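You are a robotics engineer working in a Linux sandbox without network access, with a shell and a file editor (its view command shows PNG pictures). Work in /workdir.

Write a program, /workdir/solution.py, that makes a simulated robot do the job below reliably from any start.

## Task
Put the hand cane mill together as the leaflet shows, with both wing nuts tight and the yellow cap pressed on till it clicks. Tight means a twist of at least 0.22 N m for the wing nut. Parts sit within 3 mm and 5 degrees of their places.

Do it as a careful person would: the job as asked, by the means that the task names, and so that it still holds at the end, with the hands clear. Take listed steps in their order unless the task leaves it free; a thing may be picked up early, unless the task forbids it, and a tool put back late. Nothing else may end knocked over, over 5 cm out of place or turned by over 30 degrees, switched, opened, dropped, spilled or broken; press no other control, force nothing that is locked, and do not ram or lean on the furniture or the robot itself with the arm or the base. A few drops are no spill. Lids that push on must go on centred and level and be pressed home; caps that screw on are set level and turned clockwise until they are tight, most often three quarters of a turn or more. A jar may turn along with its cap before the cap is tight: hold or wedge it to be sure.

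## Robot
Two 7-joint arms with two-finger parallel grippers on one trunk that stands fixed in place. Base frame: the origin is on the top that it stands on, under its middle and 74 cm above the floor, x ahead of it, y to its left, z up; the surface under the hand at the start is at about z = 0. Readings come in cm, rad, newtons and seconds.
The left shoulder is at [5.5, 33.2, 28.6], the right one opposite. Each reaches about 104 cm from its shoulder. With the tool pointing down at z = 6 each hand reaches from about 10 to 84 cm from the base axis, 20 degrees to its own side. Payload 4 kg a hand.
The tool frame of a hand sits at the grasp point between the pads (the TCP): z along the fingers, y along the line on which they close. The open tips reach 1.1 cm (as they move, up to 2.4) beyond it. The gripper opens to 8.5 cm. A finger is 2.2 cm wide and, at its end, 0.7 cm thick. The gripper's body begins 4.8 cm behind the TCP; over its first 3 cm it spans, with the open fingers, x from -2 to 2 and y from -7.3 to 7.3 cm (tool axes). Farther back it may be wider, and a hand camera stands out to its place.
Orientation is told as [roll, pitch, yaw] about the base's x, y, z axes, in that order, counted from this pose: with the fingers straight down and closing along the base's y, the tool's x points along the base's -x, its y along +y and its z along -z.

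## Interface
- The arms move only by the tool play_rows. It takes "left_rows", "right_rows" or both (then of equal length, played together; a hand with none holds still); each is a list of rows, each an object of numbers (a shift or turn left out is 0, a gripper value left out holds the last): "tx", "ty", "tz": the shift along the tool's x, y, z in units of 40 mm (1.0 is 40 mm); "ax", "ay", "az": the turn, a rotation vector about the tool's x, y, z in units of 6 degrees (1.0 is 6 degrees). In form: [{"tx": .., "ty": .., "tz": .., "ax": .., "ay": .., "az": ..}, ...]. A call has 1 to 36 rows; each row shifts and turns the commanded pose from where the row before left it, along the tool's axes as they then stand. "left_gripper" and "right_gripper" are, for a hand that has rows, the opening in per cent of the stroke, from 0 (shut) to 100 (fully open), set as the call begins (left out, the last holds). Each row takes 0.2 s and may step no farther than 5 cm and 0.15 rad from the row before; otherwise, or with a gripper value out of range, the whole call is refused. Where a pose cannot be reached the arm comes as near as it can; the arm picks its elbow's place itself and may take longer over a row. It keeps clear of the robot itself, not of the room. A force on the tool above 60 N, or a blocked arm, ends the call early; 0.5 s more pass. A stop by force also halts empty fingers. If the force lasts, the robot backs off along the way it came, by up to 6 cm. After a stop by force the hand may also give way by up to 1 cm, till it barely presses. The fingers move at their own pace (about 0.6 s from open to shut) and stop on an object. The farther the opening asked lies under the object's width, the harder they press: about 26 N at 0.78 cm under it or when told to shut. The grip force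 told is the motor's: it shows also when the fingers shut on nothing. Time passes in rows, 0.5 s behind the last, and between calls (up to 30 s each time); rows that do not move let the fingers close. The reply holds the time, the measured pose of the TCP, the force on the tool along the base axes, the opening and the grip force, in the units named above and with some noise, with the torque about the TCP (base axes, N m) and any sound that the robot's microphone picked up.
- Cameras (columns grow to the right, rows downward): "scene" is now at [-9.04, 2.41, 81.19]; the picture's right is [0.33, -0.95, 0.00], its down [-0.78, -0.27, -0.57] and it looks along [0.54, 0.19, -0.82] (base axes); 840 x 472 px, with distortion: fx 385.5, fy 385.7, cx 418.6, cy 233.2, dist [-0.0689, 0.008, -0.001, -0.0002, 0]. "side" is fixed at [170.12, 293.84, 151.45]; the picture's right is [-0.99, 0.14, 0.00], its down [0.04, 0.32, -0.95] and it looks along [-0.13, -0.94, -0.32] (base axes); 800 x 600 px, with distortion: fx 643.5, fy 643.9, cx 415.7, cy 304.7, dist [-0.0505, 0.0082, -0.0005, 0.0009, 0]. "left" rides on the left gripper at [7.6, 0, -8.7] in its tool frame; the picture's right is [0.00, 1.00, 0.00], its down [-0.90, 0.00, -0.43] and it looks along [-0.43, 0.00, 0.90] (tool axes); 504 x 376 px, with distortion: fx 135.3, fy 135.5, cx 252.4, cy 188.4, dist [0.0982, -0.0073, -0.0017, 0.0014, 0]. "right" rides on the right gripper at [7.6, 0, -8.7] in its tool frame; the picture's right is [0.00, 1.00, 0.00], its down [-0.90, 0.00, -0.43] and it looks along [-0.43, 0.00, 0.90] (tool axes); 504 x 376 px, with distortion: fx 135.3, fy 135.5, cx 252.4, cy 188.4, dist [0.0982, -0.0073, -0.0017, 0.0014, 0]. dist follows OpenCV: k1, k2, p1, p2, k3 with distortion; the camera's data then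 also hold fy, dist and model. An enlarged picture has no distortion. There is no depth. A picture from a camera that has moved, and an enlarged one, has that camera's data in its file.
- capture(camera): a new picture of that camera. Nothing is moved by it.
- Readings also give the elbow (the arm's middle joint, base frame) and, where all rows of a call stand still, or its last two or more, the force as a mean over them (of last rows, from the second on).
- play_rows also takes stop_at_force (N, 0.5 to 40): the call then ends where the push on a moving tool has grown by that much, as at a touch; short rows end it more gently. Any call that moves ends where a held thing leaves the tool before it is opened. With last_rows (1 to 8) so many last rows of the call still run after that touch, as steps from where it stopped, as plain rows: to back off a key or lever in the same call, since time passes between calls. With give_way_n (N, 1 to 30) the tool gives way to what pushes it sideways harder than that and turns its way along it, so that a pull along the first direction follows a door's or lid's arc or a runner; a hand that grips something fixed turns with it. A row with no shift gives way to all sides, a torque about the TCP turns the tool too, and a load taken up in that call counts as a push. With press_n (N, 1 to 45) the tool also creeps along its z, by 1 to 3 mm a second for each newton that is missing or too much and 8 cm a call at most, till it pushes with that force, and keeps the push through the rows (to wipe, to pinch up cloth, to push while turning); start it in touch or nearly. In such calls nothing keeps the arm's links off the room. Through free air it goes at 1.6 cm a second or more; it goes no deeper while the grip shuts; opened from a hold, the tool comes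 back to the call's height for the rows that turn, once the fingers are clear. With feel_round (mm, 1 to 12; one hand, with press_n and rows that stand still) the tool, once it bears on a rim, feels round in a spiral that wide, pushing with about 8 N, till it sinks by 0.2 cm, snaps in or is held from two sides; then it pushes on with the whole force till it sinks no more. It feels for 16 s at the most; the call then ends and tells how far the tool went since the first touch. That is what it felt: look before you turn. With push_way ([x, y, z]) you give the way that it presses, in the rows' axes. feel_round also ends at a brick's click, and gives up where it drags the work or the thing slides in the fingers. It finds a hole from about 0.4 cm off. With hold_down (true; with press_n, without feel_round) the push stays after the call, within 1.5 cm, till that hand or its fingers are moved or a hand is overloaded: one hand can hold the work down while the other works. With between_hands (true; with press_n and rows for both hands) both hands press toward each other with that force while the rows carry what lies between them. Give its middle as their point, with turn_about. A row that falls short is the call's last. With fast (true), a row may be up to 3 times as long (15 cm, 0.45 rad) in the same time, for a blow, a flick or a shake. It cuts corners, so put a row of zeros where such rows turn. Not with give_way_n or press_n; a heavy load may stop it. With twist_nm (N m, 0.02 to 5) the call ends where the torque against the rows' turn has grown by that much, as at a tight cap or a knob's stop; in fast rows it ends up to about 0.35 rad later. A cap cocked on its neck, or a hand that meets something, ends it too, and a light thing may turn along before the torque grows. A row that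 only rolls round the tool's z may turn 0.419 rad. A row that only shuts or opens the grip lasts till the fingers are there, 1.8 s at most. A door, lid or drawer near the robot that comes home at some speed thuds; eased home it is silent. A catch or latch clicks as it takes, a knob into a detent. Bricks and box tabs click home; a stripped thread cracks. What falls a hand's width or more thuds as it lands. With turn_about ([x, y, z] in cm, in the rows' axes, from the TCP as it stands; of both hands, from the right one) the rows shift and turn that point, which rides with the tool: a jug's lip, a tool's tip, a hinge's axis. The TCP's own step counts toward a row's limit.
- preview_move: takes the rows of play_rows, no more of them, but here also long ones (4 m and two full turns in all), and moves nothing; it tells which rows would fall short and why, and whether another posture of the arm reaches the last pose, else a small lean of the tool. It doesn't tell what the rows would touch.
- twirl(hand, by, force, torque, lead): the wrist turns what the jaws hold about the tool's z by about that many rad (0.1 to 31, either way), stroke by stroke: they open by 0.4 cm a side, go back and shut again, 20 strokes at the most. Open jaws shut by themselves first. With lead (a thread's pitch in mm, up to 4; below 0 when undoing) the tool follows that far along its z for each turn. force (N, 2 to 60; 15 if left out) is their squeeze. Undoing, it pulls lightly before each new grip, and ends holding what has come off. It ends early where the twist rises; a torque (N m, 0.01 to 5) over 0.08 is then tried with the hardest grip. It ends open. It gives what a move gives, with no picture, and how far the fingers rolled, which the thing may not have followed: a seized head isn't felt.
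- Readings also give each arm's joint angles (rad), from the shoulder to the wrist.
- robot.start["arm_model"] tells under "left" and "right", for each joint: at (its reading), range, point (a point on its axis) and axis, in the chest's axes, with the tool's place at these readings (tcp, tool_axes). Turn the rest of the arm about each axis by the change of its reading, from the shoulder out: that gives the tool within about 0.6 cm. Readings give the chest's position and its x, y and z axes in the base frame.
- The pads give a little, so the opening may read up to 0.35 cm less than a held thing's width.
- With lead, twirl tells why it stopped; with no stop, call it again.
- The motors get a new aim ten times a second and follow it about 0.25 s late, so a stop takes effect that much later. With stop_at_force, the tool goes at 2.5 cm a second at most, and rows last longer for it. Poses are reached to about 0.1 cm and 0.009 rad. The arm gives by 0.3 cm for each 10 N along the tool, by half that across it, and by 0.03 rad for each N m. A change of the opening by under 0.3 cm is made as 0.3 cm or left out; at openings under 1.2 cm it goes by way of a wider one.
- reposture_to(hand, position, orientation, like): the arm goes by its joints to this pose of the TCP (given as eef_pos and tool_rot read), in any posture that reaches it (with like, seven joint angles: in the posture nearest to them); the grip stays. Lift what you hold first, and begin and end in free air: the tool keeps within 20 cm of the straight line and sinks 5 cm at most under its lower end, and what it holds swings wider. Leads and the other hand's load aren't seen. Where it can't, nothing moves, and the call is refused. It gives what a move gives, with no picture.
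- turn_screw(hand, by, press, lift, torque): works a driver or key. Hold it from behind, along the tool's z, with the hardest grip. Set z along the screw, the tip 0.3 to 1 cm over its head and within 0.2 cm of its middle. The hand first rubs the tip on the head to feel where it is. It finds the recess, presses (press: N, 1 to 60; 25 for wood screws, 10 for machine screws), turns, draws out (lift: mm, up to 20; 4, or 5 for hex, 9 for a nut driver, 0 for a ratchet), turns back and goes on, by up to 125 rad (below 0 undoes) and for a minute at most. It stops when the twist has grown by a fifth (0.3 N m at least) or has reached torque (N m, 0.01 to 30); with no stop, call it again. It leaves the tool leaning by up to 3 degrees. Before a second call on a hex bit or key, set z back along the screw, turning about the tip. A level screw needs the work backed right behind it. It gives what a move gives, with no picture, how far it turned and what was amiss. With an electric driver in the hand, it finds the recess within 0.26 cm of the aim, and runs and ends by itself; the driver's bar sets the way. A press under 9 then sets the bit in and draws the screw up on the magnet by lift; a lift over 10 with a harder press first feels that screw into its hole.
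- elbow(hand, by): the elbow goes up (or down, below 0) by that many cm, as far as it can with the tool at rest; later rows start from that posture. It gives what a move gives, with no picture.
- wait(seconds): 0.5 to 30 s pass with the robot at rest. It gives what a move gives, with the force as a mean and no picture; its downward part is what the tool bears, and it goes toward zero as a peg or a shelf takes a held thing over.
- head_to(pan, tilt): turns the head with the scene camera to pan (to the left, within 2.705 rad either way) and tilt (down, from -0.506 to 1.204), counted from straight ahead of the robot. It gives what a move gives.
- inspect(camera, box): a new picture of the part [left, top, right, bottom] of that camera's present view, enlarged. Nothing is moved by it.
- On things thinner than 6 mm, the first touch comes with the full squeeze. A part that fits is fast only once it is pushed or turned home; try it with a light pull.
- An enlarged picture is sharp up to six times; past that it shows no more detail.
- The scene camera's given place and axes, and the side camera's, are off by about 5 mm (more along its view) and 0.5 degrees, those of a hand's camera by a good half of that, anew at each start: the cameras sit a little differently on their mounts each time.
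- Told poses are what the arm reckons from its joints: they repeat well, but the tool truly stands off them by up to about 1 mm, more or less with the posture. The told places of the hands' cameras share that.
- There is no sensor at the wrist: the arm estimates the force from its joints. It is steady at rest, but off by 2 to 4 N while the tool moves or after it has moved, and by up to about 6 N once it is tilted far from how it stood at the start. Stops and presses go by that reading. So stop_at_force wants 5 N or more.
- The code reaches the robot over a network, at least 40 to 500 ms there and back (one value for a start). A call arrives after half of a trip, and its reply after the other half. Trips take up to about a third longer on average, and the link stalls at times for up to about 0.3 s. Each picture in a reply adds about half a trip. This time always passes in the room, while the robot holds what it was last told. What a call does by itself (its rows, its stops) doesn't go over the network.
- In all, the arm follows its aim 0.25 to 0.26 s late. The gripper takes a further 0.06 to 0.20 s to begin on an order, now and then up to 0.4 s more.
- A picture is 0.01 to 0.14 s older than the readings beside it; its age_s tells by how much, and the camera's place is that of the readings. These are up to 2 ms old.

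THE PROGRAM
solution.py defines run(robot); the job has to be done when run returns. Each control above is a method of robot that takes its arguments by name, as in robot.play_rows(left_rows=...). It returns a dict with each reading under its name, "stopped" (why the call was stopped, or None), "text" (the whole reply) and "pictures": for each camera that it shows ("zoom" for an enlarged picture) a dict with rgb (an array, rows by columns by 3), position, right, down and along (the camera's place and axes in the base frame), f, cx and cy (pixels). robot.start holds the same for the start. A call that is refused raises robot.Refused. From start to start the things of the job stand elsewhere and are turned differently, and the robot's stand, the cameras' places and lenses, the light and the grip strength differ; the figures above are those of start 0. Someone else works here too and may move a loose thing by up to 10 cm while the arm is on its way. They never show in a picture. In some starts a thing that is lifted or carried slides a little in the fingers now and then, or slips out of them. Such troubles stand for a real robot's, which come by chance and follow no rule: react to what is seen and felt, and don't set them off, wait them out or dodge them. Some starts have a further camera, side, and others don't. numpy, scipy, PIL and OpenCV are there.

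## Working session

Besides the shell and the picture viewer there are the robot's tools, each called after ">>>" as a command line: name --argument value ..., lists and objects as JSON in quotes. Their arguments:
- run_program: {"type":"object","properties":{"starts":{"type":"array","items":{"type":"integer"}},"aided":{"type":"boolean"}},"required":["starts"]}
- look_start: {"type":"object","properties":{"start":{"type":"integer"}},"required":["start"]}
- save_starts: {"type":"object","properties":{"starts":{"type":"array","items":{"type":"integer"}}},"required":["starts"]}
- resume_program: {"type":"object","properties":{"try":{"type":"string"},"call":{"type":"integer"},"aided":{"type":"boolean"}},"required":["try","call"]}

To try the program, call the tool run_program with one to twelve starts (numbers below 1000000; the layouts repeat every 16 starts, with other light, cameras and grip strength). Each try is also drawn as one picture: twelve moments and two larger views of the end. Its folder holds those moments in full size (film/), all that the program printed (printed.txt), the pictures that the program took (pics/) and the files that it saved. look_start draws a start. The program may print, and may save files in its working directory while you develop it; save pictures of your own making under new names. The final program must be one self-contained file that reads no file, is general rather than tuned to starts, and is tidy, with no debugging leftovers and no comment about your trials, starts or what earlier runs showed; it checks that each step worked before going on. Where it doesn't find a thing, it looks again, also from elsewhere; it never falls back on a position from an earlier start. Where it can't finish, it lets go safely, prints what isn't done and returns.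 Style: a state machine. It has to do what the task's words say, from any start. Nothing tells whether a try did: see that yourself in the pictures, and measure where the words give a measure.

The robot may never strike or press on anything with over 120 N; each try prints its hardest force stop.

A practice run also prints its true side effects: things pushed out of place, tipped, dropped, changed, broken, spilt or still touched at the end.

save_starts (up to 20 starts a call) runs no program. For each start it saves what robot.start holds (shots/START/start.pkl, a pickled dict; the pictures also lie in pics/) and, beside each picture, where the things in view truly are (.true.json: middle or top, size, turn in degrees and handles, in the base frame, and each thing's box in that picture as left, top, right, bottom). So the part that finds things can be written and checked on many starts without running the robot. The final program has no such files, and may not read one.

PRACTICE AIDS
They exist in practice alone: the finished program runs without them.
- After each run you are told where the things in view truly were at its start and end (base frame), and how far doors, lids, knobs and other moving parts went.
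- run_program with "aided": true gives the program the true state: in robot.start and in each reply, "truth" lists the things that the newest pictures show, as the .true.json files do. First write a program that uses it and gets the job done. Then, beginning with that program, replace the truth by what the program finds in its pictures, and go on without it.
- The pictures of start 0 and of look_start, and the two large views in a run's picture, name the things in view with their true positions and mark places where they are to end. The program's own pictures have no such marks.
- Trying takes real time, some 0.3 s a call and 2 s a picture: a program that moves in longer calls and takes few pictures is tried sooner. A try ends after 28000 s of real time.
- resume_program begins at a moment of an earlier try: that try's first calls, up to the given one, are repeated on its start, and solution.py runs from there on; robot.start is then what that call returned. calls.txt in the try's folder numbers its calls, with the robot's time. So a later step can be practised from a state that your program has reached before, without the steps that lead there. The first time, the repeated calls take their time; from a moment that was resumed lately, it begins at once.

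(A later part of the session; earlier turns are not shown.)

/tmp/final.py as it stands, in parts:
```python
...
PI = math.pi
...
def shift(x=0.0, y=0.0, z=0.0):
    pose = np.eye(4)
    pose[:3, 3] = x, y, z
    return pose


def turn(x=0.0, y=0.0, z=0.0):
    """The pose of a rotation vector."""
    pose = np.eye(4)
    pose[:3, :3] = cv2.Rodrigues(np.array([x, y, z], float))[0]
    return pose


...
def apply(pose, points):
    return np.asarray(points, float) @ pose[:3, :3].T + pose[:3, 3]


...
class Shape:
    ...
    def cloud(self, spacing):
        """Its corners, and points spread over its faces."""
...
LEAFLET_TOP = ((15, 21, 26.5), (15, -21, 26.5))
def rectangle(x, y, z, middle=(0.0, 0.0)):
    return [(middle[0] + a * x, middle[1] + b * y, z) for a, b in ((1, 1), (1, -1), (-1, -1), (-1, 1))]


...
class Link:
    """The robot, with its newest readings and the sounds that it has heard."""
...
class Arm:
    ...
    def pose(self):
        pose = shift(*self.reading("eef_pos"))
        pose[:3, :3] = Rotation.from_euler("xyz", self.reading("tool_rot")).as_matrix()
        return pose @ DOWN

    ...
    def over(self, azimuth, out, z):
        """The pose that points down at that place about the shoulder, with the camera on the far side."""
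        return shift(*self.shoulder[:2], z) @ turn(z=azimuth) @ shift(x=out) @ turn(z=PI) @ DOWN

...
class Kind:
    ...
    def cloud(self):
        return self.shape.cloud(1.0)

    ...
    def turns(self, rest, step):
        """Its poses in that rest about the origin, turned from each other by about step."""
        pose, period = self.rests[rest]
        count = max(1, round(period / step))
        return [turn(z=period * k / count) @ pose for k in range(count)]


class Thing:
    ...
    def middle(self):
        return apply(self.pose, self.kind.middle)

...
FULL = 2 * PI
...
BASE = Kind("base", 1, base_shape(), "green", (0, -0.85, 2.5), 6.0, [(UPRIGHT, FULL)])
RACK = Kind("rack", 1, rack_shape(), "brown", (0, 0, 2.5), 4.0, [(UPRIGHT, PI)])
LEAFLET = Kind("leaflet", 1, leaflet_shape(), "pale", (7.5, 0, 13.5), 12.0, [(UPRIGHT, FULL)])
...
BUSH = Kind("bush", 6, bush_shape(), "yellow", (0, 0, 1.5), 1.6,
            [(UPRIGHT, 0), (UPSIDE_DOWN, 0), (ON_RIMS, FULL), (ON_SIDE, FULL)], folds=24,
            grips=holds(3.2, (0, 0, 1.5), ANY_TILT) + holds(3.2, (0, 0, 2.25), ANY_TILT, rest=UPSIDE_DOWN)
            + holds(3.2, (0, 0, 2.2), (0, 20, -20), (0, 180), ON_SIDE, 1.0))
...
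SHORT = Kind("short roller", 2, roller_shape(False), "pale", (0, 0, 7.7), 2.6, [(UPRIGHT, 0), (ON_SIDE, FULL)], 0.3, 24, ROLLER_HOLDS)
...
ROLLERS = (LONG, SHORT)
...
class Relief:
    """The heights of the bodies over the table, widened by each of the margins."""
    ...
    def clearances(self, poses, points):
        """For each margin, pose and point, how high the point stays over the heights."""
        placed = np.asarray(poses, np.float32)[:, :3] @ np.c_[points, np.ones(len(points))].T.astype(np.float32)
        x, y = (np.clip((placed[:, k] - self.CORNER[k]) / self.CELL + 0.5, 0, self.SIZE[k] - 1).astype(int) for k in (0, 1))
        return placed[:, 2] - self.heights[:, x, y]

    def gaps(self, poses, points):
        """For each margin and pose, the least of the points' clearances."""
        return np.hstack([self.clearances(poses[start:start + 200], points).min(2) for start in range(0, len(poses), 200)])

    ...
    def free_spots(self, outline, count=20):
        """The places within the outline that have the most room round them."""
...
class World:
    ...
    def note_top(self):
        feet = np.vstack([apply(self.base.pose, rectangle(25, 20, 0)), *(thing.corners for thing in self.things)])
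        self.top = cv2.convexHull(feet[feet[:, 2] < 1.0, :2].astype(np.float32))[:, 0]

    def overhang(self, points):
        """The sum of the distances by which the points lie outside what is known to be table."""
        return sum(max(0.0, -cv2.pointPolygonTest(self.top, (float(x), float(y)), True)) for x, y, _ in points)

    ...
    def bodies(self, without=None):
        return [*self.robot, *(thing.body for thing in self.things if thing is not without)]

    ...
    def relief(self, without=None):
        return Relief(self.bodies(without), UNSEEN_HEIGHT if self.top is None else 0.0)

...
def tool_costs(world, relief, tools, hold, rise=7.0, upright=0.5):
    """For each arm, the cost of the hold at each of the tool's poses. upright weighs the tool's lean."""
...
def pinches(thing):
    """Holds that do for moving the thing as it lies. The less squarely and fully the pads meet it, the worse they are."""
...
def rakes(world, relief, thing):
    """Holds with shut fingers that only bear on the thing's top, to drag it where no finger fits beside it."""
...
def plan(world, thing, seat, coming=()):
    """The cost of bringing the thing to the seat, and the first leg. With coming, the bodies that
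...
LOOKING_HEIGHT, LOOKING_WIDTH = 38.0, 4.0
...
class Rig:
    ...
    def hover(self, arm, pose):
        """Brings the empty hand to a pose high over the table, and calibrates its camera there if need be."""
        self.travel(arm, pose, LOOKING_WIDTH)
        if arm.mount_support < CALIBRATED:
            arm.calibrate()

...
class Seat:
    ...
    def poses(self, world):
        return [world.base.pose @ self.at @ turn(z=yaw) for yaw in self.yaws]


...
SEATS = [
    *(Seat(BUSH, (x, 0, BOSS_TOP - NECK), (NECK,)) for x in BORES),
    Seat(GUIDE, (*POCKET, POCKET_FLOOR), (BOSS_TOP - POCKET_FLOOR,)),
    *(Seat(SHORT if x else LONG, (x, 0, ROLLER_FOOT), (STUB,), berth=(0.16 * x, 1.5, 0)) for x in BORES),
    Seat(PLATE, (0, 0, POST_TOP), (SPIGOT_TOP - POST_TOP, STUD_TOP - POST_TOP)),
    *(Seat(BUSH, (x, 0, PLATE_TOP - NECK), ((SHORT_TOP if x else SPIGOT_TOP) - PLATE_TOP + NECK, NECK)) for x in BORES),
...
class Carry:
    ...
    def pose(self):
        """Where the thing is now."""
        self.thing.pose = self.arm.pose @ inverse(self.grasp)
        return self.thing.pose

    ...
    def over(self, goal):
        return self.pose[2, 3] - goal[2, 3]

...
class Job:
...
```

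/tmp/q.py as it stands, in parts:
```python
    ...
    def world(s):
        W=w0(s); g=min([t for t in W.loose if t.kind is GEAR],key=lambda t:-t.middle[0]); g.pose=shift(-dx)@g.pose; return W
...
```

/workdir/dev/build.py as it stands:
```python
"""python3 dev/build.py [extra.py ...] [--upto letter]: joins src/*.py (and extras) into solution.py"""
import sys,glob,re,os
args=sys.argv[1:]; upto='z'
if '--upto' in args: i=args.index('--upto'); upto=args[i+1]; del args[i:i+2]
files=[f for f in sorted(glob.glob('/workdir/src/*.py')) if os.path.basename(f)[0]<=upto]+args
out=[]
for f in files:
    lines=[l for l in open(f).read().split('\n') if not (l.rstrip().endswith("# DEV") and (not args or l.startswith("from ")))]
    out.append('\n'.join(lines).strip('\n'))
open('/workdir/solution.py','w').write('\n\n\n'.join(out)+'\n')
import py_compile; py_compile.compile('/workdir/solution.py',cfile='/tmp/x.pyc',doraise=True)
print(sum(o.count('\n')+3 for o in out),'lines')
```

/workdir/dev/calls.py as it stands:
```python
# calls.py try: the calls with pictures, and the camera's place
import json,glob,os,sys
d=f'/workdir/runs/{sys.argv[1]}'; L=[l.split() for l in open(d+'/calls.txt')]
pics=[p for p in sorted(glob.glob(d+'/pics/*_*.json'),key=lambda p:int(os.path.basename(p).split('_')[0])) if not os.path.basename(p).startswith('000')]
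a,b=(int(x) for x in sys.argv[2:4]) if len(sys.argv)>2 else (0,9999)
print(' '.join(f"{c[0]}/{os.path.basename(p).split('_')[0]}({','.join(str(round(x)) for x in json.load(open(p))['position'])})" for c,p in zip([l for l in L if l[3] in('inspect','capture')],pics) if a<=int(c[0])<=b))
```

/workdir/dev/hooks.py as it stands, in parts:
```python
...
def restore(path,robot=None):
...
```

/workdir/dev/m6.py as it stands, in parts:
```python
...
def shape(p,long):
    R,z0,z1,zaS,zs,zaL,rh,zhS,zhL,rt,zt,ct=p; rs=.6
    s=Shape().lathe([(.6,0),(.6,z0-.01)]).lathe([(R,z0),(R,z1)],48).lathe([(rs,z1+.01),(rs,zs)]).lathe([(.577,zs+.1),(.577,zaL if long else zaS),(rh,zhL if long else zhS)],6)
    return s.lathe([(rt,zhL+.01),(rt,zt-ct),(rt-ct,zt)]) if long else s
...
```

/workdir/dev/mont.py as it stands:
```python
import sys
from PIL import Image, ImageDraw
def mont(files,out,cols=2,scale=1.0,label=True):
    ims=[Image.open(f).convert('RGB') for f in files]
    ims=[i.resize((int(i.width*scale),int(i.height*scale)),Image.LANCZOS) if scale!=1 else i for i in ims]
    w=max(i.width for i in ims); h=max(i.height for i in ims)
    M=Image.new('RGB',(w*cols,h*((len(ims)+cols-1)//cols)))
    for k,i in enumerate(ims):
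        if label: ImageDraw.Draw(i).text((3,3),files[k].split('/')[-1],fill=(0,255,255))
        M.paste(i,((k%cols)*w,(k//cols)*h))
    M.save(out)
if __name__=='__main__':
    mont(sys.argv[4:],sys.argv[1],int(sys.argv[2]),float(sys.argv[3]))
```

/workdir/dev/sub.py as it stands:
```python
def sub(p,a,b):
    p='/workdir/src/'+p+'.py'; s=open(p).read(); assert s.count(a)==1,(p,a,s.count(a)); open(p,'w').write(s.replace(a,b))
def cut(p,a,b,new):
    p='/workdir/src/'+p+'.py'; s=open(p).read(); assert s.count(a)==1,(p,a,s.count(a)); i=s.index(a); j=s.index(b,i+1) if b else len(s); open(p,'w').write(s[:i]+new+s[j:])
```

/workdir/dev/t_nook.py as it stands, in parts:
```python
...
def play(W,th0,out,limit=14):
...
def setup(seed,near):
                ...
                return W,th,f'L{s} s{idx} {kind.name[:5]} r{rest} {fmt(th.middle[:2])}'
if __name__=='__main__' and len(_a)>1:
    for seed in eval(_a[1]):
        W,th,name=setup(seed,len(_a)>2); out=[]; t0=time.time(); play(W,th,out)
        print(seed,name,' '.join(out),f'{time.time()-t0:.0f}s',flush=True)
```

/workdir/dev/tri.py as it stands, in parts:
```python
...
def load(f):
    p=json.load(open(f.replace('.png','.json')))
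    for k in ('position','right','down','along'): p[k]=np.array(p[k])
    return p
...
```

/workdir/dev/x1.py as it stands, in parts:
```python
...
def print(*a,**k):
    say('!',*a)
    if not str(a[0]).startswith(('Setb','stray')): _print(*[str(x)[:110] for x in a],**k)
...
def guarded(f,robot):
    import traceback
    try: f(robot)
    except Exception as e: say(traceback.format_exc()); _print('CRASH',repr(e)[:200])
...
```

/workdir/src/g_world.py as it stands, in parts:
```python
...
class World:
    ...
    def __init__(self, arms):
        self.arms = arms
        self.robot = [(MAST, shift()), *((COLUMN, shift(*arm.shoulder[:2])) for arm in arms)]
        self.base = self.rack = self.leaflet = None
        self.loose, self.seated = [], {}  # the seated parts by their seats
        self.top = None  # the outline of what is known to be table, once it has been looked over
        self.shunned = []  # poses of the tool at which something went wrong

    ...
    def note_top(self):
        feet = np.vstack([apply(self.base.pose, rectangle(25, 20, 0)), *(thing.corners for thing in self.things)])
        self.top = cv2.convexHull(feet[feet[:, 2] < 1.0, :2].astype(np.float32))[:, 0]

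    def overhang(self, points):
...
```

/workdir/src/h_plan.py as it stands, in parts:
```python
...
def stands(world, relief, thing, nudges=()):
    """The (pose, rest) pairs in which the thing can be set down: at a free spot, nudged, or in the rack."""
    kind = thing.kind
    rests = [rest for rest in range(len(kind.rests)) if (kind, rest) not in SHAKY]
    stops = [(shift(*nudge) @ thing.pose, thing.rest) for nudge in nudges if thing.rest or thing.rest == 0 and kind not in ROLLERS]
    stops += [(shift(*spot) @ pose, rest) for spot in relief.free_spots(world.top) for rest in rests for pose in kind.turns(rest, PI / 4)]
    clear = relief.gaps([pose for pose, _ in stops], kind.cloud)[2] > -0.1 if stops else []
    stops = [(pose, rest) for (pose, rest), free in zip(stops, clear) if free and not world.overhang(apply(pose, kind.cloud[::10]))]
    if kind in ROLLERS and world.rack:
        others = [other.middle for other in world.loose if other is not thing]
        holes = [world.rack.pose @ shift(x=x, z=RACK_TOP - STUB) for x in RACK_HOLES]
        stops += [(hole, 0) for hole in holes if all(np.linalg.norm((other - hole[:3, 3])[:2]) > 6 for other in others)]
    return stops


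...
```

View /workdir/runs/088_start162/film.png

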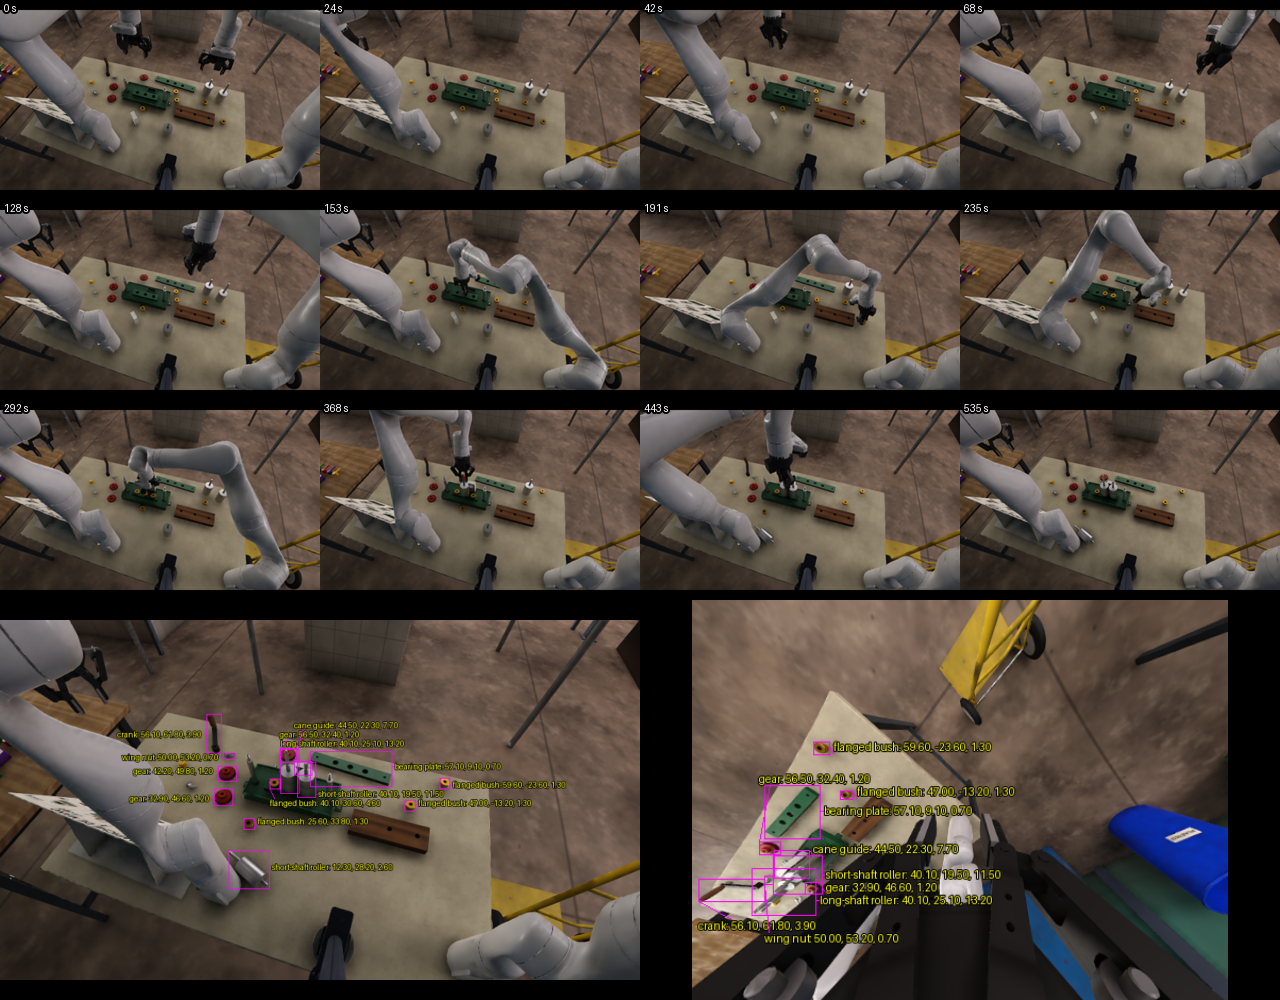

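View /workdir/runs/088_start166/film.png

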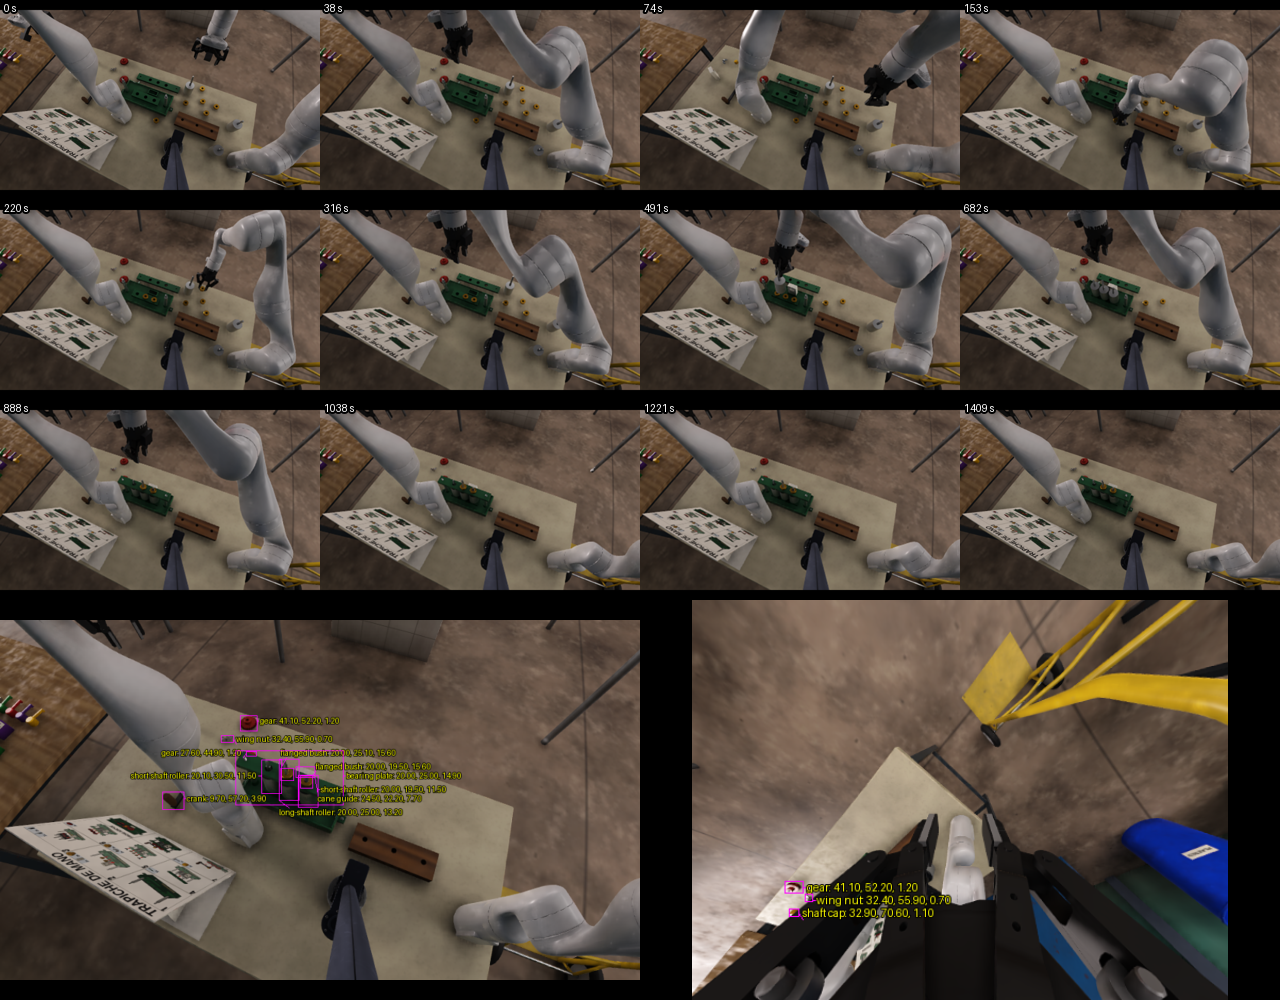

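```bash
cd /workdir; python3 dev/calls.py 088_start166 50 330 | cut -c1-2500; echo; python3 dev/calls.py 088_start162 170 219; cat dev/t_slips2.py | head -30; cat dev/t_haz.py | head -30; python3 -c "
import pickle
s=pickle.load(open('/workdir/shots/2/start.pkl','rb')); print(s['arm_model']['left']['range'])"
```

```text
51/064(40,40,47) 56/071(35,25,47) 59/074(46,18,47) 62/078(18,7,12) 66/083(17,6,13) 69/086(29,20,16) 75/093(29,20,15) 78/097(31,-5,12) 82/102(31,-5,13) 85/106(27,27,16) 90/111(27,27,15) 93/115(51,-5,12) 97/120(51,-5,12) 102/125(39,-5,47) 105/129(28,11,47) 108/132(42,13,47) 111/135(29,27,47) 114/139(44,-33,47) 117/142(33,1,47) 120/145(35,-21,47) 123/149(28,24,47) 126/152(17,-3,47) 131/158(20,-18,47) 136/164(21,21,47) 141/169(34,48,47) 146/175(24,32,47) 151/180(31,72,47) 154/184(9,71,47) 157/187(37,30,47) 160/190(37,7,47) 163/193(30,53,47) 166/197(35,9,47) 169/200(28,-1,47) 174/205(23,1,47) 177/209(41,21,47) 180/212(29,27,47) 185/217(39,43,47) 188/221(34,62,47) 193/226(35,-8,12) 197/230(35,-8,12) 200/234(23,20,16) 208/242(23,20,15) 213/248(8,82,18) 217/252(8,82,16) 220/255(36,22,19) 228/264(36,22,21) 233/269(45,6,28) 237/273(45,6,24) 240/277(28,20,29) 248/285(29,20,32) 253/291(31,-21,25) 257/295(31,-21,24) 260/298(24,9,29) 266/305(25,10,29) 269/308(15,-15,25) 273/312(15,-15,24) 276/315(29,34,29) 282/322(30,33,29) 285/325(41,-3,47) 290/330(27,9,47) 293/333(44,15,47) 296/337(39,-5,47) 299/340(44,-33,47) 302/343(33,1,47) 305/346(35,-21,47) 308/349(28,24,47) 311/352(17,-3,47) 316/358(20,-18,47) 321/363(21,21,47) 326/368(34,48,47)

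171/205(13,5,27) 176/211(30,13,47) 179/214(42,13,47) 182/217(28,10,47) 185/220(44,37,47) 188/223(49,42,47) 191/227(32,15,47) 194/230(42,14,47) 197/233(28,10,47) 200/236(43,37,47) 203/239(43,40,47) 208/245(28,24,47) 211/248(22,26,47) 214/251(22,26,47) 217/255(22,26,47)
import glob,re,sys,collections
C=collections.defaultdict(lambda:[0,0,0])
for d in sorted(glob.glob('/workdir/runs/0[345]*')):
    try: L=open(d+'/log.txt').read().splitlines()
    except: continue
    if int(d.split('/')[-1][:3])<int(sys.argv[1]): continue
    key=None;prev=''
    for i,l in enumerate(L):
        w=l.split()
        if len(w)>1 and w[1]=='CHOOSE':
            m=re.search(r"\('([a-z ]+)', '\[(.*?)\]', '(\w+)', (\w+), (\d+), (\w+), (\w+)\)",l)
            key=m and (m.group(1),m.group(6),m.group(4), int(m.group(5))//15*15 if 'nut' in m.group(1) else '')
        if key and len(w)>1 and w[1]=='down': C[key][0]+=1
        if key and 'left the tool; the' in l and w[0].isdigit() and prev!='pull': C[key][1 if prev=='down' else 2]+=1
        if len(w)>1 and w[0].isdigit() and w[1]!='*' : prev=w[1]
for k in sorted(C,key=str): print(k,C[k])
# caches every loaded way's question once, then scores route() by the drop hazard
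exec(open('/workdir/dev/t_route.py').read().split("for s in map")[0])
import copy,os
def cases(s):
    f=f'/tmp/cases{s}.pkl'
    if os.path.exists(f): return restore(f)
    W=world(s); job=Job.__new__(Job); job.world=W; job.early=0; out=[]
    for a in W.arms: put(a,a.over(0,30,46))
    while len(W.seated)<len(SEATS) and len(out)<40:
        cost,leg,th=job.best_step(); seat=job.seat
        if not leg.dragged:
            out.append(([(t.kind,t.pose.copy(),t.rest) for t in W.loose],[(k,t.kind,t.pose.copy()) for k,t in W.seated.items()],W.loose.index(th),W.arms.index(leg.arm),leg.grasp,
                        shift(z=(seat.gates[0]+2 if leg.rest is None else 3))@leg.end@leg.grasp,leg.hold.width,leg.rest))
        th.pose=leg.end
        if leg.rest is not None: th.rest=leg.rest; continue
        W.loose.remove(th); W.seated[seat]=th
    snapshot(out,f); return out
SPREAD={'bush':0.7,'wing nut':0.55,'cane guide':0.55,'cap':0.6,'gear':0.3,'crank':0.2,'plate':0.05,'short roller':0.9,'long roller':0.9}
def hazard(W,arm,r,load):
    P=[arm.pose]
    for row in arm.rows_through(r,PACE): P.append(P[-1]@shift(*(4*row[k] for k in('tx','ty','tz')))@turn(*(math.radians(6*row[k]) for k in('ax','ay','az'))))
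    T=np.array(P)@inverse(load.grasp); c=np.array([apply(t,load.thing.kind.corners) for t in T]); h=c[:,:,2].min(1); x,y=c[:,:,:2].mean(1).T; b=W.base.pose[:2,3]
    d=np.array([b[0]+24.5-x,x+16,y+42,b[1]+62-y]).clip(0)
    return len(P),h.mean(),(0.3*np.exp(-d/(SPREAD[load.thing.kind.name]*h.clip(1)))).sum()
tot=[]; notes=[]; K=[]; exec(os.environ.get("SET",""))
for s in map(int,sys.argv[1:]):
    C=cases(s); W=world(s)
    for loose,seated,i,a,grasp,goal,w,rest in C:
        W.loose=[Thing(*t) for t in loose]; W.seated={k:Thing(kind,p) for k,kind,p in seated}; th=W.loose[i]; arm=W.arms[a]
        th.pose=shift(z=3)@th.pose; put(arm,th.pose@grasp); load=types.SimpleNamespace(thing=th,grasp=grasp)
[[-3.05433, 3.05433], [-2.19911, 2.19911], [-3.05433, 3.05433], [0.03491, 2.53073], [-3.05433, 3.05433], [-2.04204, 2.04204], [-3.05433, 3.05433]]
```

```bash
cd /workdir && cat > /tmp/f.py <<'EOF'
exec(open('/workdir/dev/t_nook.py').read())
def w162(ang):
    W=world(2)
    th=min((t for t in W.loose if t.kind is SHORT),key=lambda t:t.middle[0])
    for seat in SEATS[:6]:
        c=[t for t in W.loose if t.kind is seat.kind and t is not th][0]; W.loose.remove(c); c.pose=seat.poses(W)[0]; c.rest=0; W.seated[seat]=c
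    th.pose,th.rest=shift(12.3,28.2)@turn(z=math.radians(ang))@SHORT.rests[1][0],1
    return W,th
if __name__=='__main__':
  for ang in (20,30,40,50):
    W,th=w162(ang); now=W.relief(th)
    print(ang,now.gaps([th.pose],th.kind.cloud)[:,0],len(rakes(W,now,th)),np.isfinite([tool_costs(W,now,th.pose[None]@h.pose,h).min() for h in pinches(th)]).sum())
    out=[]; play(W,th,out); print(' '.join(out),flush=True)
EOF
python3 /tmp/f.py; cd runs/088_start162/pics;  python3 /workdir/dev/mont.py /tmp/m.png 3 1.0 245_zoom.png 248_zoom.png 255_zoom.png
```

```text
20 [-59.525 -59.525 -59.95  -60.   ] 476 24
6r0 STRAIN with -0.40 6l
30 [-59.147 -59.195 -59.525 -59.95 ] 643 18
6l1 STRAIN with -0.96 6r0 6l
40 [-58.226 -58.286 -59.147 -59.95 ] 810 11
6l1 STRAIN with -0.94 6r0 6l
50 [-57.357 -58.105 -59.049 -59.95 ] 943 2
FAIL at 6 [12.3 28.2 2.6] r1
```

View /tmp/m.png

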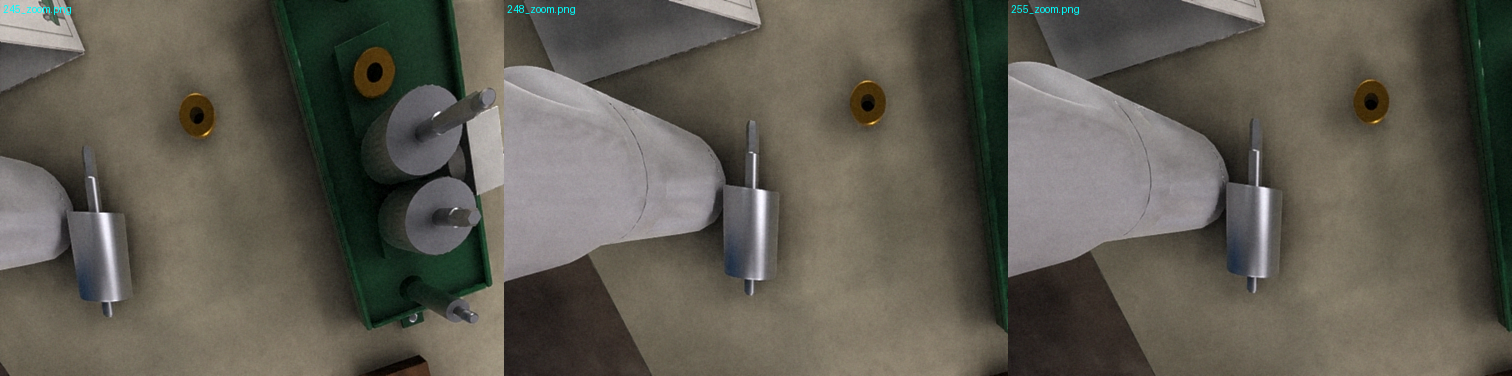

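```bash
cd /workdir && cat > /tmp/g.py <<'EOF'
exec(open('/tmp/f.py').read().split("if __name__")[0])
_pp=plan_pinch
def plan_pinch(world,now,then,thing,stops,remaining):
    ends = np.array([pose for pose, _ in stops])
    ways = np.linspace(thing.pose, ends, 7, axis=1)
    unturned = np.abs(ends - thing.pose)[:, :3, :3].max((1, 2)) < 1e-6
    drags = np.flatnonzero(unturned & (np.linalg.norm(ends - thing.pose, axis=(1, 2)) < 10))
    buried = [(now.clearances(ways[end], thing.kind.cloud)[0] < -0.1).sum(1) for end in drags]
    print('drags',[(fmt((ends[d]-thing.pose)[:2,3]),round(float(remaining[d]),1),b.tolist()) for d,b in zip(drags,buried)])
    drags = [end for end, counts in zip(drags, buried) if counts.max() <= counts[0]]
    found = [(tool_costs(world, now, thing.pose[None] @ hold.pose, hold), hold) for hold in pinches(thing) + rakes(world,now,thing)]
    found.sort(key=lambda pinch: pinch[0].min())
    for k in range(0,700,40):
        t,h=found[k]
        if drags: print(k,t.ravel().round(1),h.width,np.isfinite(tool_costs(world, now, ways[drags] @ h.pose, h).max(2)+remaining[drags]).sum(1))
    return _pp(world,now,then,thing,stops,remaining)
for ang in (50,67):
    W,th=w162(ang); print(fmt(th.pose[:3,2]),[fmt(p) for p in W.top]); print(plan(W,th,SEATS[6]))
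EOF
python3 /tmp/g.py | cut -c1-1600
```

```text
[.64 .77 .00] ['[61.5 64.3]', '[61.5 65.1]', '[60.8 65.5]', '[19.8 84.0]', '[19.6 84.0]', '[18.0 42.0]', '[19.7 5.2]', '[20.3 -.22]', '[35.7 -26.0]', '[35.9 -26.2]', '[36.1 -26.4]', '[36.3 -26.5]', '[36.6 -26.5]', '[59.6 -24.5]', '[59.9 -24.5]', '[60.1 -24.4]', '[60.3 -24.2]', '[60.5 -24.0]', '[60.6 -23.8]', '[60.6 -23.5]']
drags []
(np.float64(inf), <__main__.Leg object at 0x7faa9e4da270>)
[.39 .92 .00] ['[61.5 64.3]', '[61.5 65.1]', '[60.8 65.5]', '[19.8 84.0]', '[19.6 84.0]', '[18.0 42.0]', '[19.7 5.2]', '[20.3 -.22]', '[35.7 -26.0]', '[35.9 -26.2]', '[36.1 -26.4]', '[36.3 -26.5]', '[36.6 -26.5]', '[59.6 -24.5]', '[59.9 -24.5]', '[60.1 -24.4]', '[60.3 -24.2]', '[60.5 -24.0]', '[60.6 -23.8]', '[60.6 -23.5]']
drags []
(np.float64(inf), <__main__.Leg object at 0x7faab776cb90>)
```

```bash
cd /workdir && grep -n "\.top\b" src/*.py | cut -c1-170; python3 - <<'EOF'
exec(open('/workdir/dev/sub.py').read())
sub('g_world','''        self.top = None  # the outline of what is known to be table, once it has been looked over
''','''        self.workplace = self.top = None  # outlines of where the things stood at first, and of all that is known to be table
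''')
sub('g_world','''        feet = np.vstack([apply(self.base.pose, rectangle(25, 20, 0)), *(thing.corners for thing in self.things)])
        self.top = cv2.convexHull(feet[feet[:, 2] < 1.0, :2].astype(np.float32))[:, 0]
''','''        """There is table under and between all that stands on it, the robot's feet included."""
        things = np.vstack([apply(self.base.pose, rectangle(25, 20, 0)), *(thing.corners for thing in self.things)])
        everything = np.vstack([things, *(apply(pose, np.vstack(shape.corners)) for shape, pose in self.robot)])
        self.workplace, self.top = (cv2.convexHull(np.float32(feet[feet[:, 2] < 1.0, :2]))[:, 0] for feet in (things, everything))
''')
sub('h_plan','''    stops += [(shift(*spot) @ pose, rest) for spot in relief.free_spots(world.top) for rest in rests for pose in kind.turns(rest, PI / 4)]
''','''    spots = relief.free_spots(world.workplace)
    stops += [(shift(*spot) @ pose, rest) for spot in spots for rest in rests for pose in kind.turns(rest, PI / 4)]
''')
sub('h_plan','''    stops = [(pose, rest) for (pose, rest), free in zip(stops, clear) if free and not world.overhang(apply(pose, kind.cloud[::10]))]
''','''    leeway = 0.6 * world.overhang(apply(thing.pose, kind.cloud[::10])) if len(nudges) else 0.0
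    stops = [(pose, rest) for (pose, rest), free in zip(stops, clear) if free and world.overhang(apply(pose, kind.cloud[::10])) <= leeway]
''')
s=open('dev/t_nook.py').read()
s=s.replace("if __name__=='__main__' and len(_a)>1:",'''def rolled(seed):
    rng=np.random.default_rng(seed)
    while True:
        s=int(rng.integers(16))
        if s==1: continue
        idx=int(rng.choice([0,1,2,3,4,4,5,5,6,6,8,9,10,11,12,13,15,17])); kind=SEATS[idx].kind; rest=int(rng.integers(len(kind.rests))) if kind not in ROLLERS else 1
        W=world(s); b=W.base.pose[:2,3]
        for seat in SEATS[:idx]:
            c=[t for t in W.loose if t.kind is seat.kind]; th=c[rng.integers(len(c))]; W.loose.remove(th); th.pose=seat.poses(W)[0]; th.rest=0; W.seated[seat]=th
        c=[t for t in W.loose if t.kind is kind]; th=c[rng.integers(len(c))]; R=Relief(W.bodies(th),margins=(0.1,)); p0=th.middle; p1=W.base.middle
        for _ in range(30):
            p=p0+(p1-p0)*rng.random()+rng.normal(0,3,3); a=rng.uniform(0,FULL)
            P=np.array([shift(*p[:2])@turn(z=a)@shift(y=d)@turn(z=PI*(seed%2))@kind.rests[rest][0] for d in np.arange(0,30 if kind in ROLLERS else 18,0.3)])
            hit=R.gaps(P,kind.cloud)[0]<-0.05
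            if hit[0] or not hit.any(): continue
            pose=P[hit.argmax()-1]; q=apply(pose,kind.middle)
            if -14<q[0]<b[0]+23 and -40<q[1]<b[1]+60:
                th.pose,th.rest=pose,rest
                return W,th,f'L{s} s{idx} {kind.name[:5]} r{rest} {fmt(th.middle[:2])}'
if __name__=='__main__' and len(_a)>1:''').replace("W,th,name=setup(seed,len(_a)>2)","W,th,name=rolled(seed) if seed>=1000 else setup(seed,len(_a)>2)")
open('dev/t_nook.py','w').write(s)
EOF
sed -i 's/(20,30,40,50)/(30,50,67)/' /tmp/f.py; (timeout 280 python3 dev/t_nook.py "range(1000,1100)" > /tmp/r1.txt 2>&1 &); python3 /tmp/f.py; timeout 240 python3 dev/t_nook.py "range(1100,1200)" > /tmp/r2.txt 2>&1; cat /tmp/r1.txt /tmp/r2.txt | wc -l; cat /tmp/r1.txt /tmp/r2.txt | grep "FAIL\|NOWAY\|STRAIN\|Error"
```

```text
src/g_world.py:82:        self.top = None  # the outline of what is known to be table, once it has been looked over
src/g_world.py:95:        self.top = cv2.convexHull(feet[feet[:, 2] < 1.0, :2].astype(np.float32))[:, 0]
src/g_world.py:99:        return sum(max(0.0, -cv2.pointPolygonTest(self.top, (float(x), float(y)), True)) for x, y, _ in points)
src/g_world.py:133:        return Relief(self.bodies(without), UNSEEN_HEIGHT if self.top is None else 0.0)
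src/h_plan.py:59:    stops += [(shift(*spot) @ pose, rest) for spot in relief.free_spots(world.top) for rest in rests for pose in kind.turns(rest, PI / 4)]
src/l_job.py:175:        if self.world.top is None:
30 [-59.147 -59.195 -59.525 -59.95 ] 643 18
6lD1 6r0 6l
50 [-57.357 -58.105 -59.049 -59.95 ] 943 2
6lD1 6r0 6l
67 [-58.044 -58.853 -59.244 -59.95 ] 1111 3
6lD1 6l0 6l
46
1102 L6 s6 short r1 [1.7 -14.1] 6lD1 6lD1 6lD1 6lD1 6lD1 6lD1 FAIL at 6 [.27 -17.2 2.6] r1 28s
```

View /workdir/runs/088_start161/film/00_0s.png

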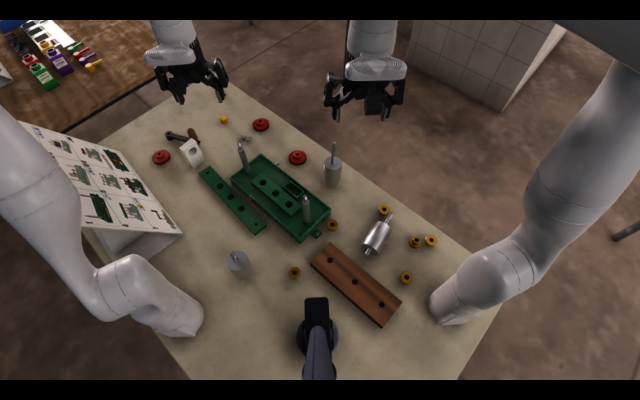

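```bash
cd /workdir && python3 - <<'EOF'
exec(open('/workdir/dev/sub.py').read())
sub('g_world','''*(apply(pose, np.vstack(shape.corners)) for shape, pose in self.robot)])''','''*(pose[:3, 3] for _, pose in self.robot)])''')
EOF
cat > dev/x162.py <<'EOF'
Link.n=0
def run(robot):
    def f(robot):
        st=pickle.load(open('/workdir/shots/2/start.pkl','rb'))
        robot.start.setdefault('arm_model',st['arm_model']); robot.start['pictures']={**st['pictures'],**{k:v for k,v in robot.start.get('pictures',{}).items() if k!='zoom'}}
        for k,v in st.items(): robot.start.setdefault(k,v)
        robot.start.update({k:v for k,v in robot.wait(seconds=0.5).items() if k!='pictures'})
        job=Job(robot); W=job.world
        for t in restore('/workdir/dev/things2.pkl'):
            if t.kind in(BASE,RACK,LEAFLET): setattr(W,t.kind.name,t)
            else: W.loose.append(t)
        W.note_top()
        for a in W.arms: a.fence=apply(W.leaflet.pose,LEAFLET_TOP)
        for seat,p in zip(SEATS[:6],[(43,5),(50,7),(36,-25),(22,25),(52,-22),(55,-13)]):
            t=min((t for t in W.loose if t.kind is seat.kind),key=lambda t:np.linalg.norm(t.middle[:2]-p)); W.loose.remove(t); t.pose=seat.poses(W)[0]; t.rest=0; W.seated[seat]=t
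        W.loose=[t for t in W.loose if t.kind is not SHORT]
        for t in W.loose:
            if t.kind is BUSH and t.middle[1]>15: t.pose=shift(25.6,33.8)
        job.rig.hover(W.arms[1],W.arms[1].over(0.6,45,LOOKING_HEIGHT)); job.rig.hover(W.arms[0],W.arms[0].over(-0.6,35,LOOKING_HEIGHT))
        c=Job.choose; Job.choose=lambda job: job.finish if len(W.seated)>6 or job.rig.link.n>LIMIT else c(job)
        job.near=np.array([14,27,0.]); job.run(job.seek)
    guarded(f,robot)
LIMIT=150
EOF
python3 dev/build.py dev/hooks.py dev/x1.py dev/x162.py
```

```text
2365 lines
```

>>> resume_program --try "088_start162" --call 208

```text
start 162: the program ran to its end; ended at 768 s after 104 calls; force stops 0; side effects: none; picture: runs/089_start162/film.png
truly, at the start (base frame, cm): flanged bush middle [43.4, 4.9, 1.3], turned -1.0 degrees; flanged bush middle [59.6, -23.6, 1.3], turned 90.0 degrees; flanged bush middle [47.0, -13.2, 1.3], turned -23.0 degrees; flanged bush middle [31.0, 23.9, 1.3], turned 165.0 degrees; flanged bush middle [49.9, 6.8, 1.3], turned -32.0 degrees; flanged bush middle [36.5, -25.5, 1.3], turned 127.0 degrees; short-shaft roller middle [20.2, 5.2, 7.7], turned 170.0 degrees; gear middle [32.9, 46.6, 1.2], turned 70.0 degrees; long-shaft roller middle [51.7, -21.8, 9.4], turned -81.0 degrees; gear middle [42.2, 49.8, 1.2], turned -49.0 degrees; short-shaft roller middle [54.9, -12.8, 7.7], turned 96.0 degrees; gear middle [56.5, 32.4, 1.2], turned -57.0 degrees; bearing plate middle [57.1, 9.1, 0.7], turned -94.0 degrees; crank middle [56.1, 61.8, 3.9], turned 30.0 degrees; cane guide middle [22.1, 25.1, 4.5], turned 47.0 degrees; wing nut middle [50.0, 53.2, 0.7], turned 113.0 degrees
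truly, at the end (base frame, cm): flanged bush middle [40.0, 30.5, 4.6], turned 67.0 degrees; flanged bush middle [59.6, -23.6, 1.3], turned 90.0 degrees; flanged bush middle [47.0, -13.2, 1.3], turned -23.0 degrees; flanged bush middle [25.6, 33.8, 1.3], turned 100.0 degrees; flanged bush middle [40.0, 25.0, 4.6], turned -46.0 degrees; flanged bush middle [40.1, 19.5, 4.6], turned 112.0 degrees; short-shaft roller middle [39.9, 30.5, 11.5], turned 120.0 degrees; gear middle [32.9, 46.6, 1.2], turned 70.0 degrees; long-shaft roller middle [40.1, 25.1, 13.2], turned -135.0 degrees; gear middle [42.2, 49.8, 1.2], turned -49.0 degrees; short-shaft roller middle [40.1, 19.5, 11.5], turned 135.0 degrees; gear middle [56.5, 32.4, 1.2], turned -57.0 degrees; bearing plate middle [57.1, 9.1, 0.7], turned -94.0 degrees; crank middle [56.1, 61.8, 3.9], turned 30.0 degrees; cane guide middle [44.5, 22.3, 7.7], turned -90.0 degrees; wing nut middle [50.0, 53.2, 0.7], turned 113.0 degrees
Not fitted: plate, bush, bush, bush, wing nut, wing nut, gear, gear, gear, crank, cap
```

```bash
cd /workdir && cut -c1-200 runs/089_start162/log.txt | grep -v longness | head -60; cat dev/t_haz.py | tail -12
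```

```text
15 seek 0.00 [14.0 27.0 .00] []
15 CHOOSE 6 short roller 206.45 ('short roller', '[12.4 28.2 2.6]', 'left', True, 40, 1, 1) 532.30
20 sight 0.74 [-.04 .00 .00 -.00 -.00 -.15]
21 down [.01 .03 -.02 -.14 -.22 .25]
23 pinch 4.87 5.40 1.71
24 * 567.1 stopped in row 12 (left hand): the held thing left the tool; the commanded pose is now the measured one
27 sight 0.29 [2.0 -7.1 .00 .00 .00 41.4]
27 other 0.63 1 [-2.0 12.1 -.00 -.00 .00 -237.8]
! Setback: the short roller lies another way
30 review bush 76 0.77
30 review cane guide 121 0.83
30 review long roller 294 0.85
30 review short roller 281 0.90
30 CHOOSE 6 short roller 7.44 ('short roller', '[15.1 26.4 2.6]', 'right', False, 45, 1, 0) 578.80
36 sight 0.81 [-.02 -.04 .00 .00 .00 .01]
37 down [-.00 .01 -.03 -.09 .12 -.34]
39 * 607.6 stopped in row 4 (right hand): the held thing left the tool; the commanded pose is now the measured one
! Setback: the short roller does not lift freely
43 seek 0.00 [12.2 33.7 .00] []
43 CHOOSE 6 short roller 12.97 ('short roller', '[13.9 29.5 2.6]', 'left', False, 40, 1, 1) 615.60
48 sight 0.75 [-.13 .06 .00 -.00 -.00 -1.2]
49 down [-.00 -.04 -.02 -.33 .29 -.17]
52 check 0.68 [.02 .00 .07 .09 2.3 .12] 5.08 -5.40
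! strayed [-15.04  39.4  -34.06] [-0.21  0.02 -0.21] [-1.1  -0.72 -0.97  1.77  0.13  1.86  1.6 ] [-0.23  0.88  1.61  0.84  1.04  0.75]
54 twisted left [-1.1 -.72 -.97 1.8 .13 1.9 1.6] [16.7 30.5 42.6]
56 untwisted [-.10 .02 -.34 1.4 .02 1.7 -.01] [36.6 25.7 44.0]
59 check 0.68 [.46 .00 .84 .46 8.7 -.45] 5.08 -4.70
60 line 1 [-.02 -.03 -.08 -.49 -.02 -.34]
61 lower 0.03
64 sight 0.73 [-.02 -.04 .00 -.00 .00 -.37]
64 CHOOSE 6 short roller 6.33 ('short roller', '[56.0 44.0 2.6]', 'left', False, 45, 1, 0) 678.00
66 elbow 4.8 [29.9  54.8  55.49] [-0.72  0.88 -0.3   1.18 -0.45  1.52  2.17]
68 sight 0.81 [-.00 .04 .00 .00 -.00 .34]
69 down [.01 .03 -.07 -.46 -.35 -.30]
72 check 0.89 [-.02 -.02 -.01 -.05 -.92 .09] 5.08 -5.20
75 check 0.72 [.16 -.01 .21 .04 .29 -.12] 5.08 -3.80
75 aim 0.91 [-.05 .01 -.06 .00 .00 .23]
76 line 1 [-.00 .01 .00 -.19 .24 .11]
77 lower 0.10
80 sight 0.81 [.05 .06 .00 .00 -.00 .00]
80 CHOOSE 6 short roller 0.00 ('short roller', '[36.1 .66 8.4]', 'left', False, 0, 0, None) 719.00
83 sight 0.88 [-.03 .00 .00 .00 -.00 .00]
84 down [-.04 -.02 -.00 -.50 .86 .17]
87 check 0.84 [.04 .02 -.03 -.15 .10 -.57] 1.13 -5.50
90 check 0.89 [.05 -.01 .05 -.08 -1.0 -.31] 0.99 -2.70
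90 aim 0.75 [.15 .04 .01 -.00 .00 -.43]
94 line 3 [-.01 .01 -.02 -.29 -.46 -.30]
95 lower 0.06
98 sits 0.85 [-.06 -.05 .10 .10 -.12 .07]
101 review cane guide 177 0.86
101 review long roller 341 0.89
101 review short roller 203 0.88
101 review short roller 327 0.86
! Not fitted: plate, bush, bush, bush, wing nut, wing nut, gear, gear, gear, crank, cap
    for loose,seated,i,a,grasp,goal,w,rest in C:
        W.loose=[Thing(*t) for t in loose]; W.seated={k:Thing(kind,p) for k,kind,p in seated}; th=W.loose[i]; arm=W.arms[a]
        th.pose=shift(z=3)@th.pose; put(arm,th.pose@grasp); load=types.SimpleNamespace(thing=th,grasp=grasp)
        t0=time.time(); r=W.route(arm,goal,[w,w],load); t0=time.time()-t0
        if r is None: notes.append(f'{s} NOWAY {th.kind.name}'); continue
        pts=np.vstack([*hand_points(w),apply(inverse(grasp),th.kind.cloud)]); R=np.array(r); mid=np.linspace(R[:-1],R[1:],3,False,axis=1).reshape(-1,4,4)
        g=W.relief(th).gaps(mid,pts).min(1); m=arm.postures(R)[1].min(); mb=(Relief([t.body for t in W.loose if t is not th],margins=(10,)).gaps(R,pts)<0).sum()
        K.append((th.kind.name,rest is None,len(seated)>7)); tot.append((*hazard(W,arm,r,load),g[1]<0.3,g[2]<0.3,g[3]<0.3,m<0,mb,t0,r[-1][2,3]-goal[2,3]))
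T=np.array(tot,float); print(len(T),'rows %d height %.1f hazard %.1f | close .6:%d 1.2:%d 2.5:%d strained %d maybe-rows %d time %.1f descent %.1f'%(T[:,0].sum(),T[:,0]@T[:,1]/T[:,0].sum(),*T[:,2:8].sum(0),T[:,8].mean(),T[:,9].mean()),notes)
if os.environ.get('BY'):
    for k in sorted(set(K)):
        m=np.array([x==k for x in K]); print('  ',k,m.sum(),'rows %.0f h %.1f haz %.1f'%(T[m,0].mean(),T[m,1].mean(),T[m,2].sum()))
```

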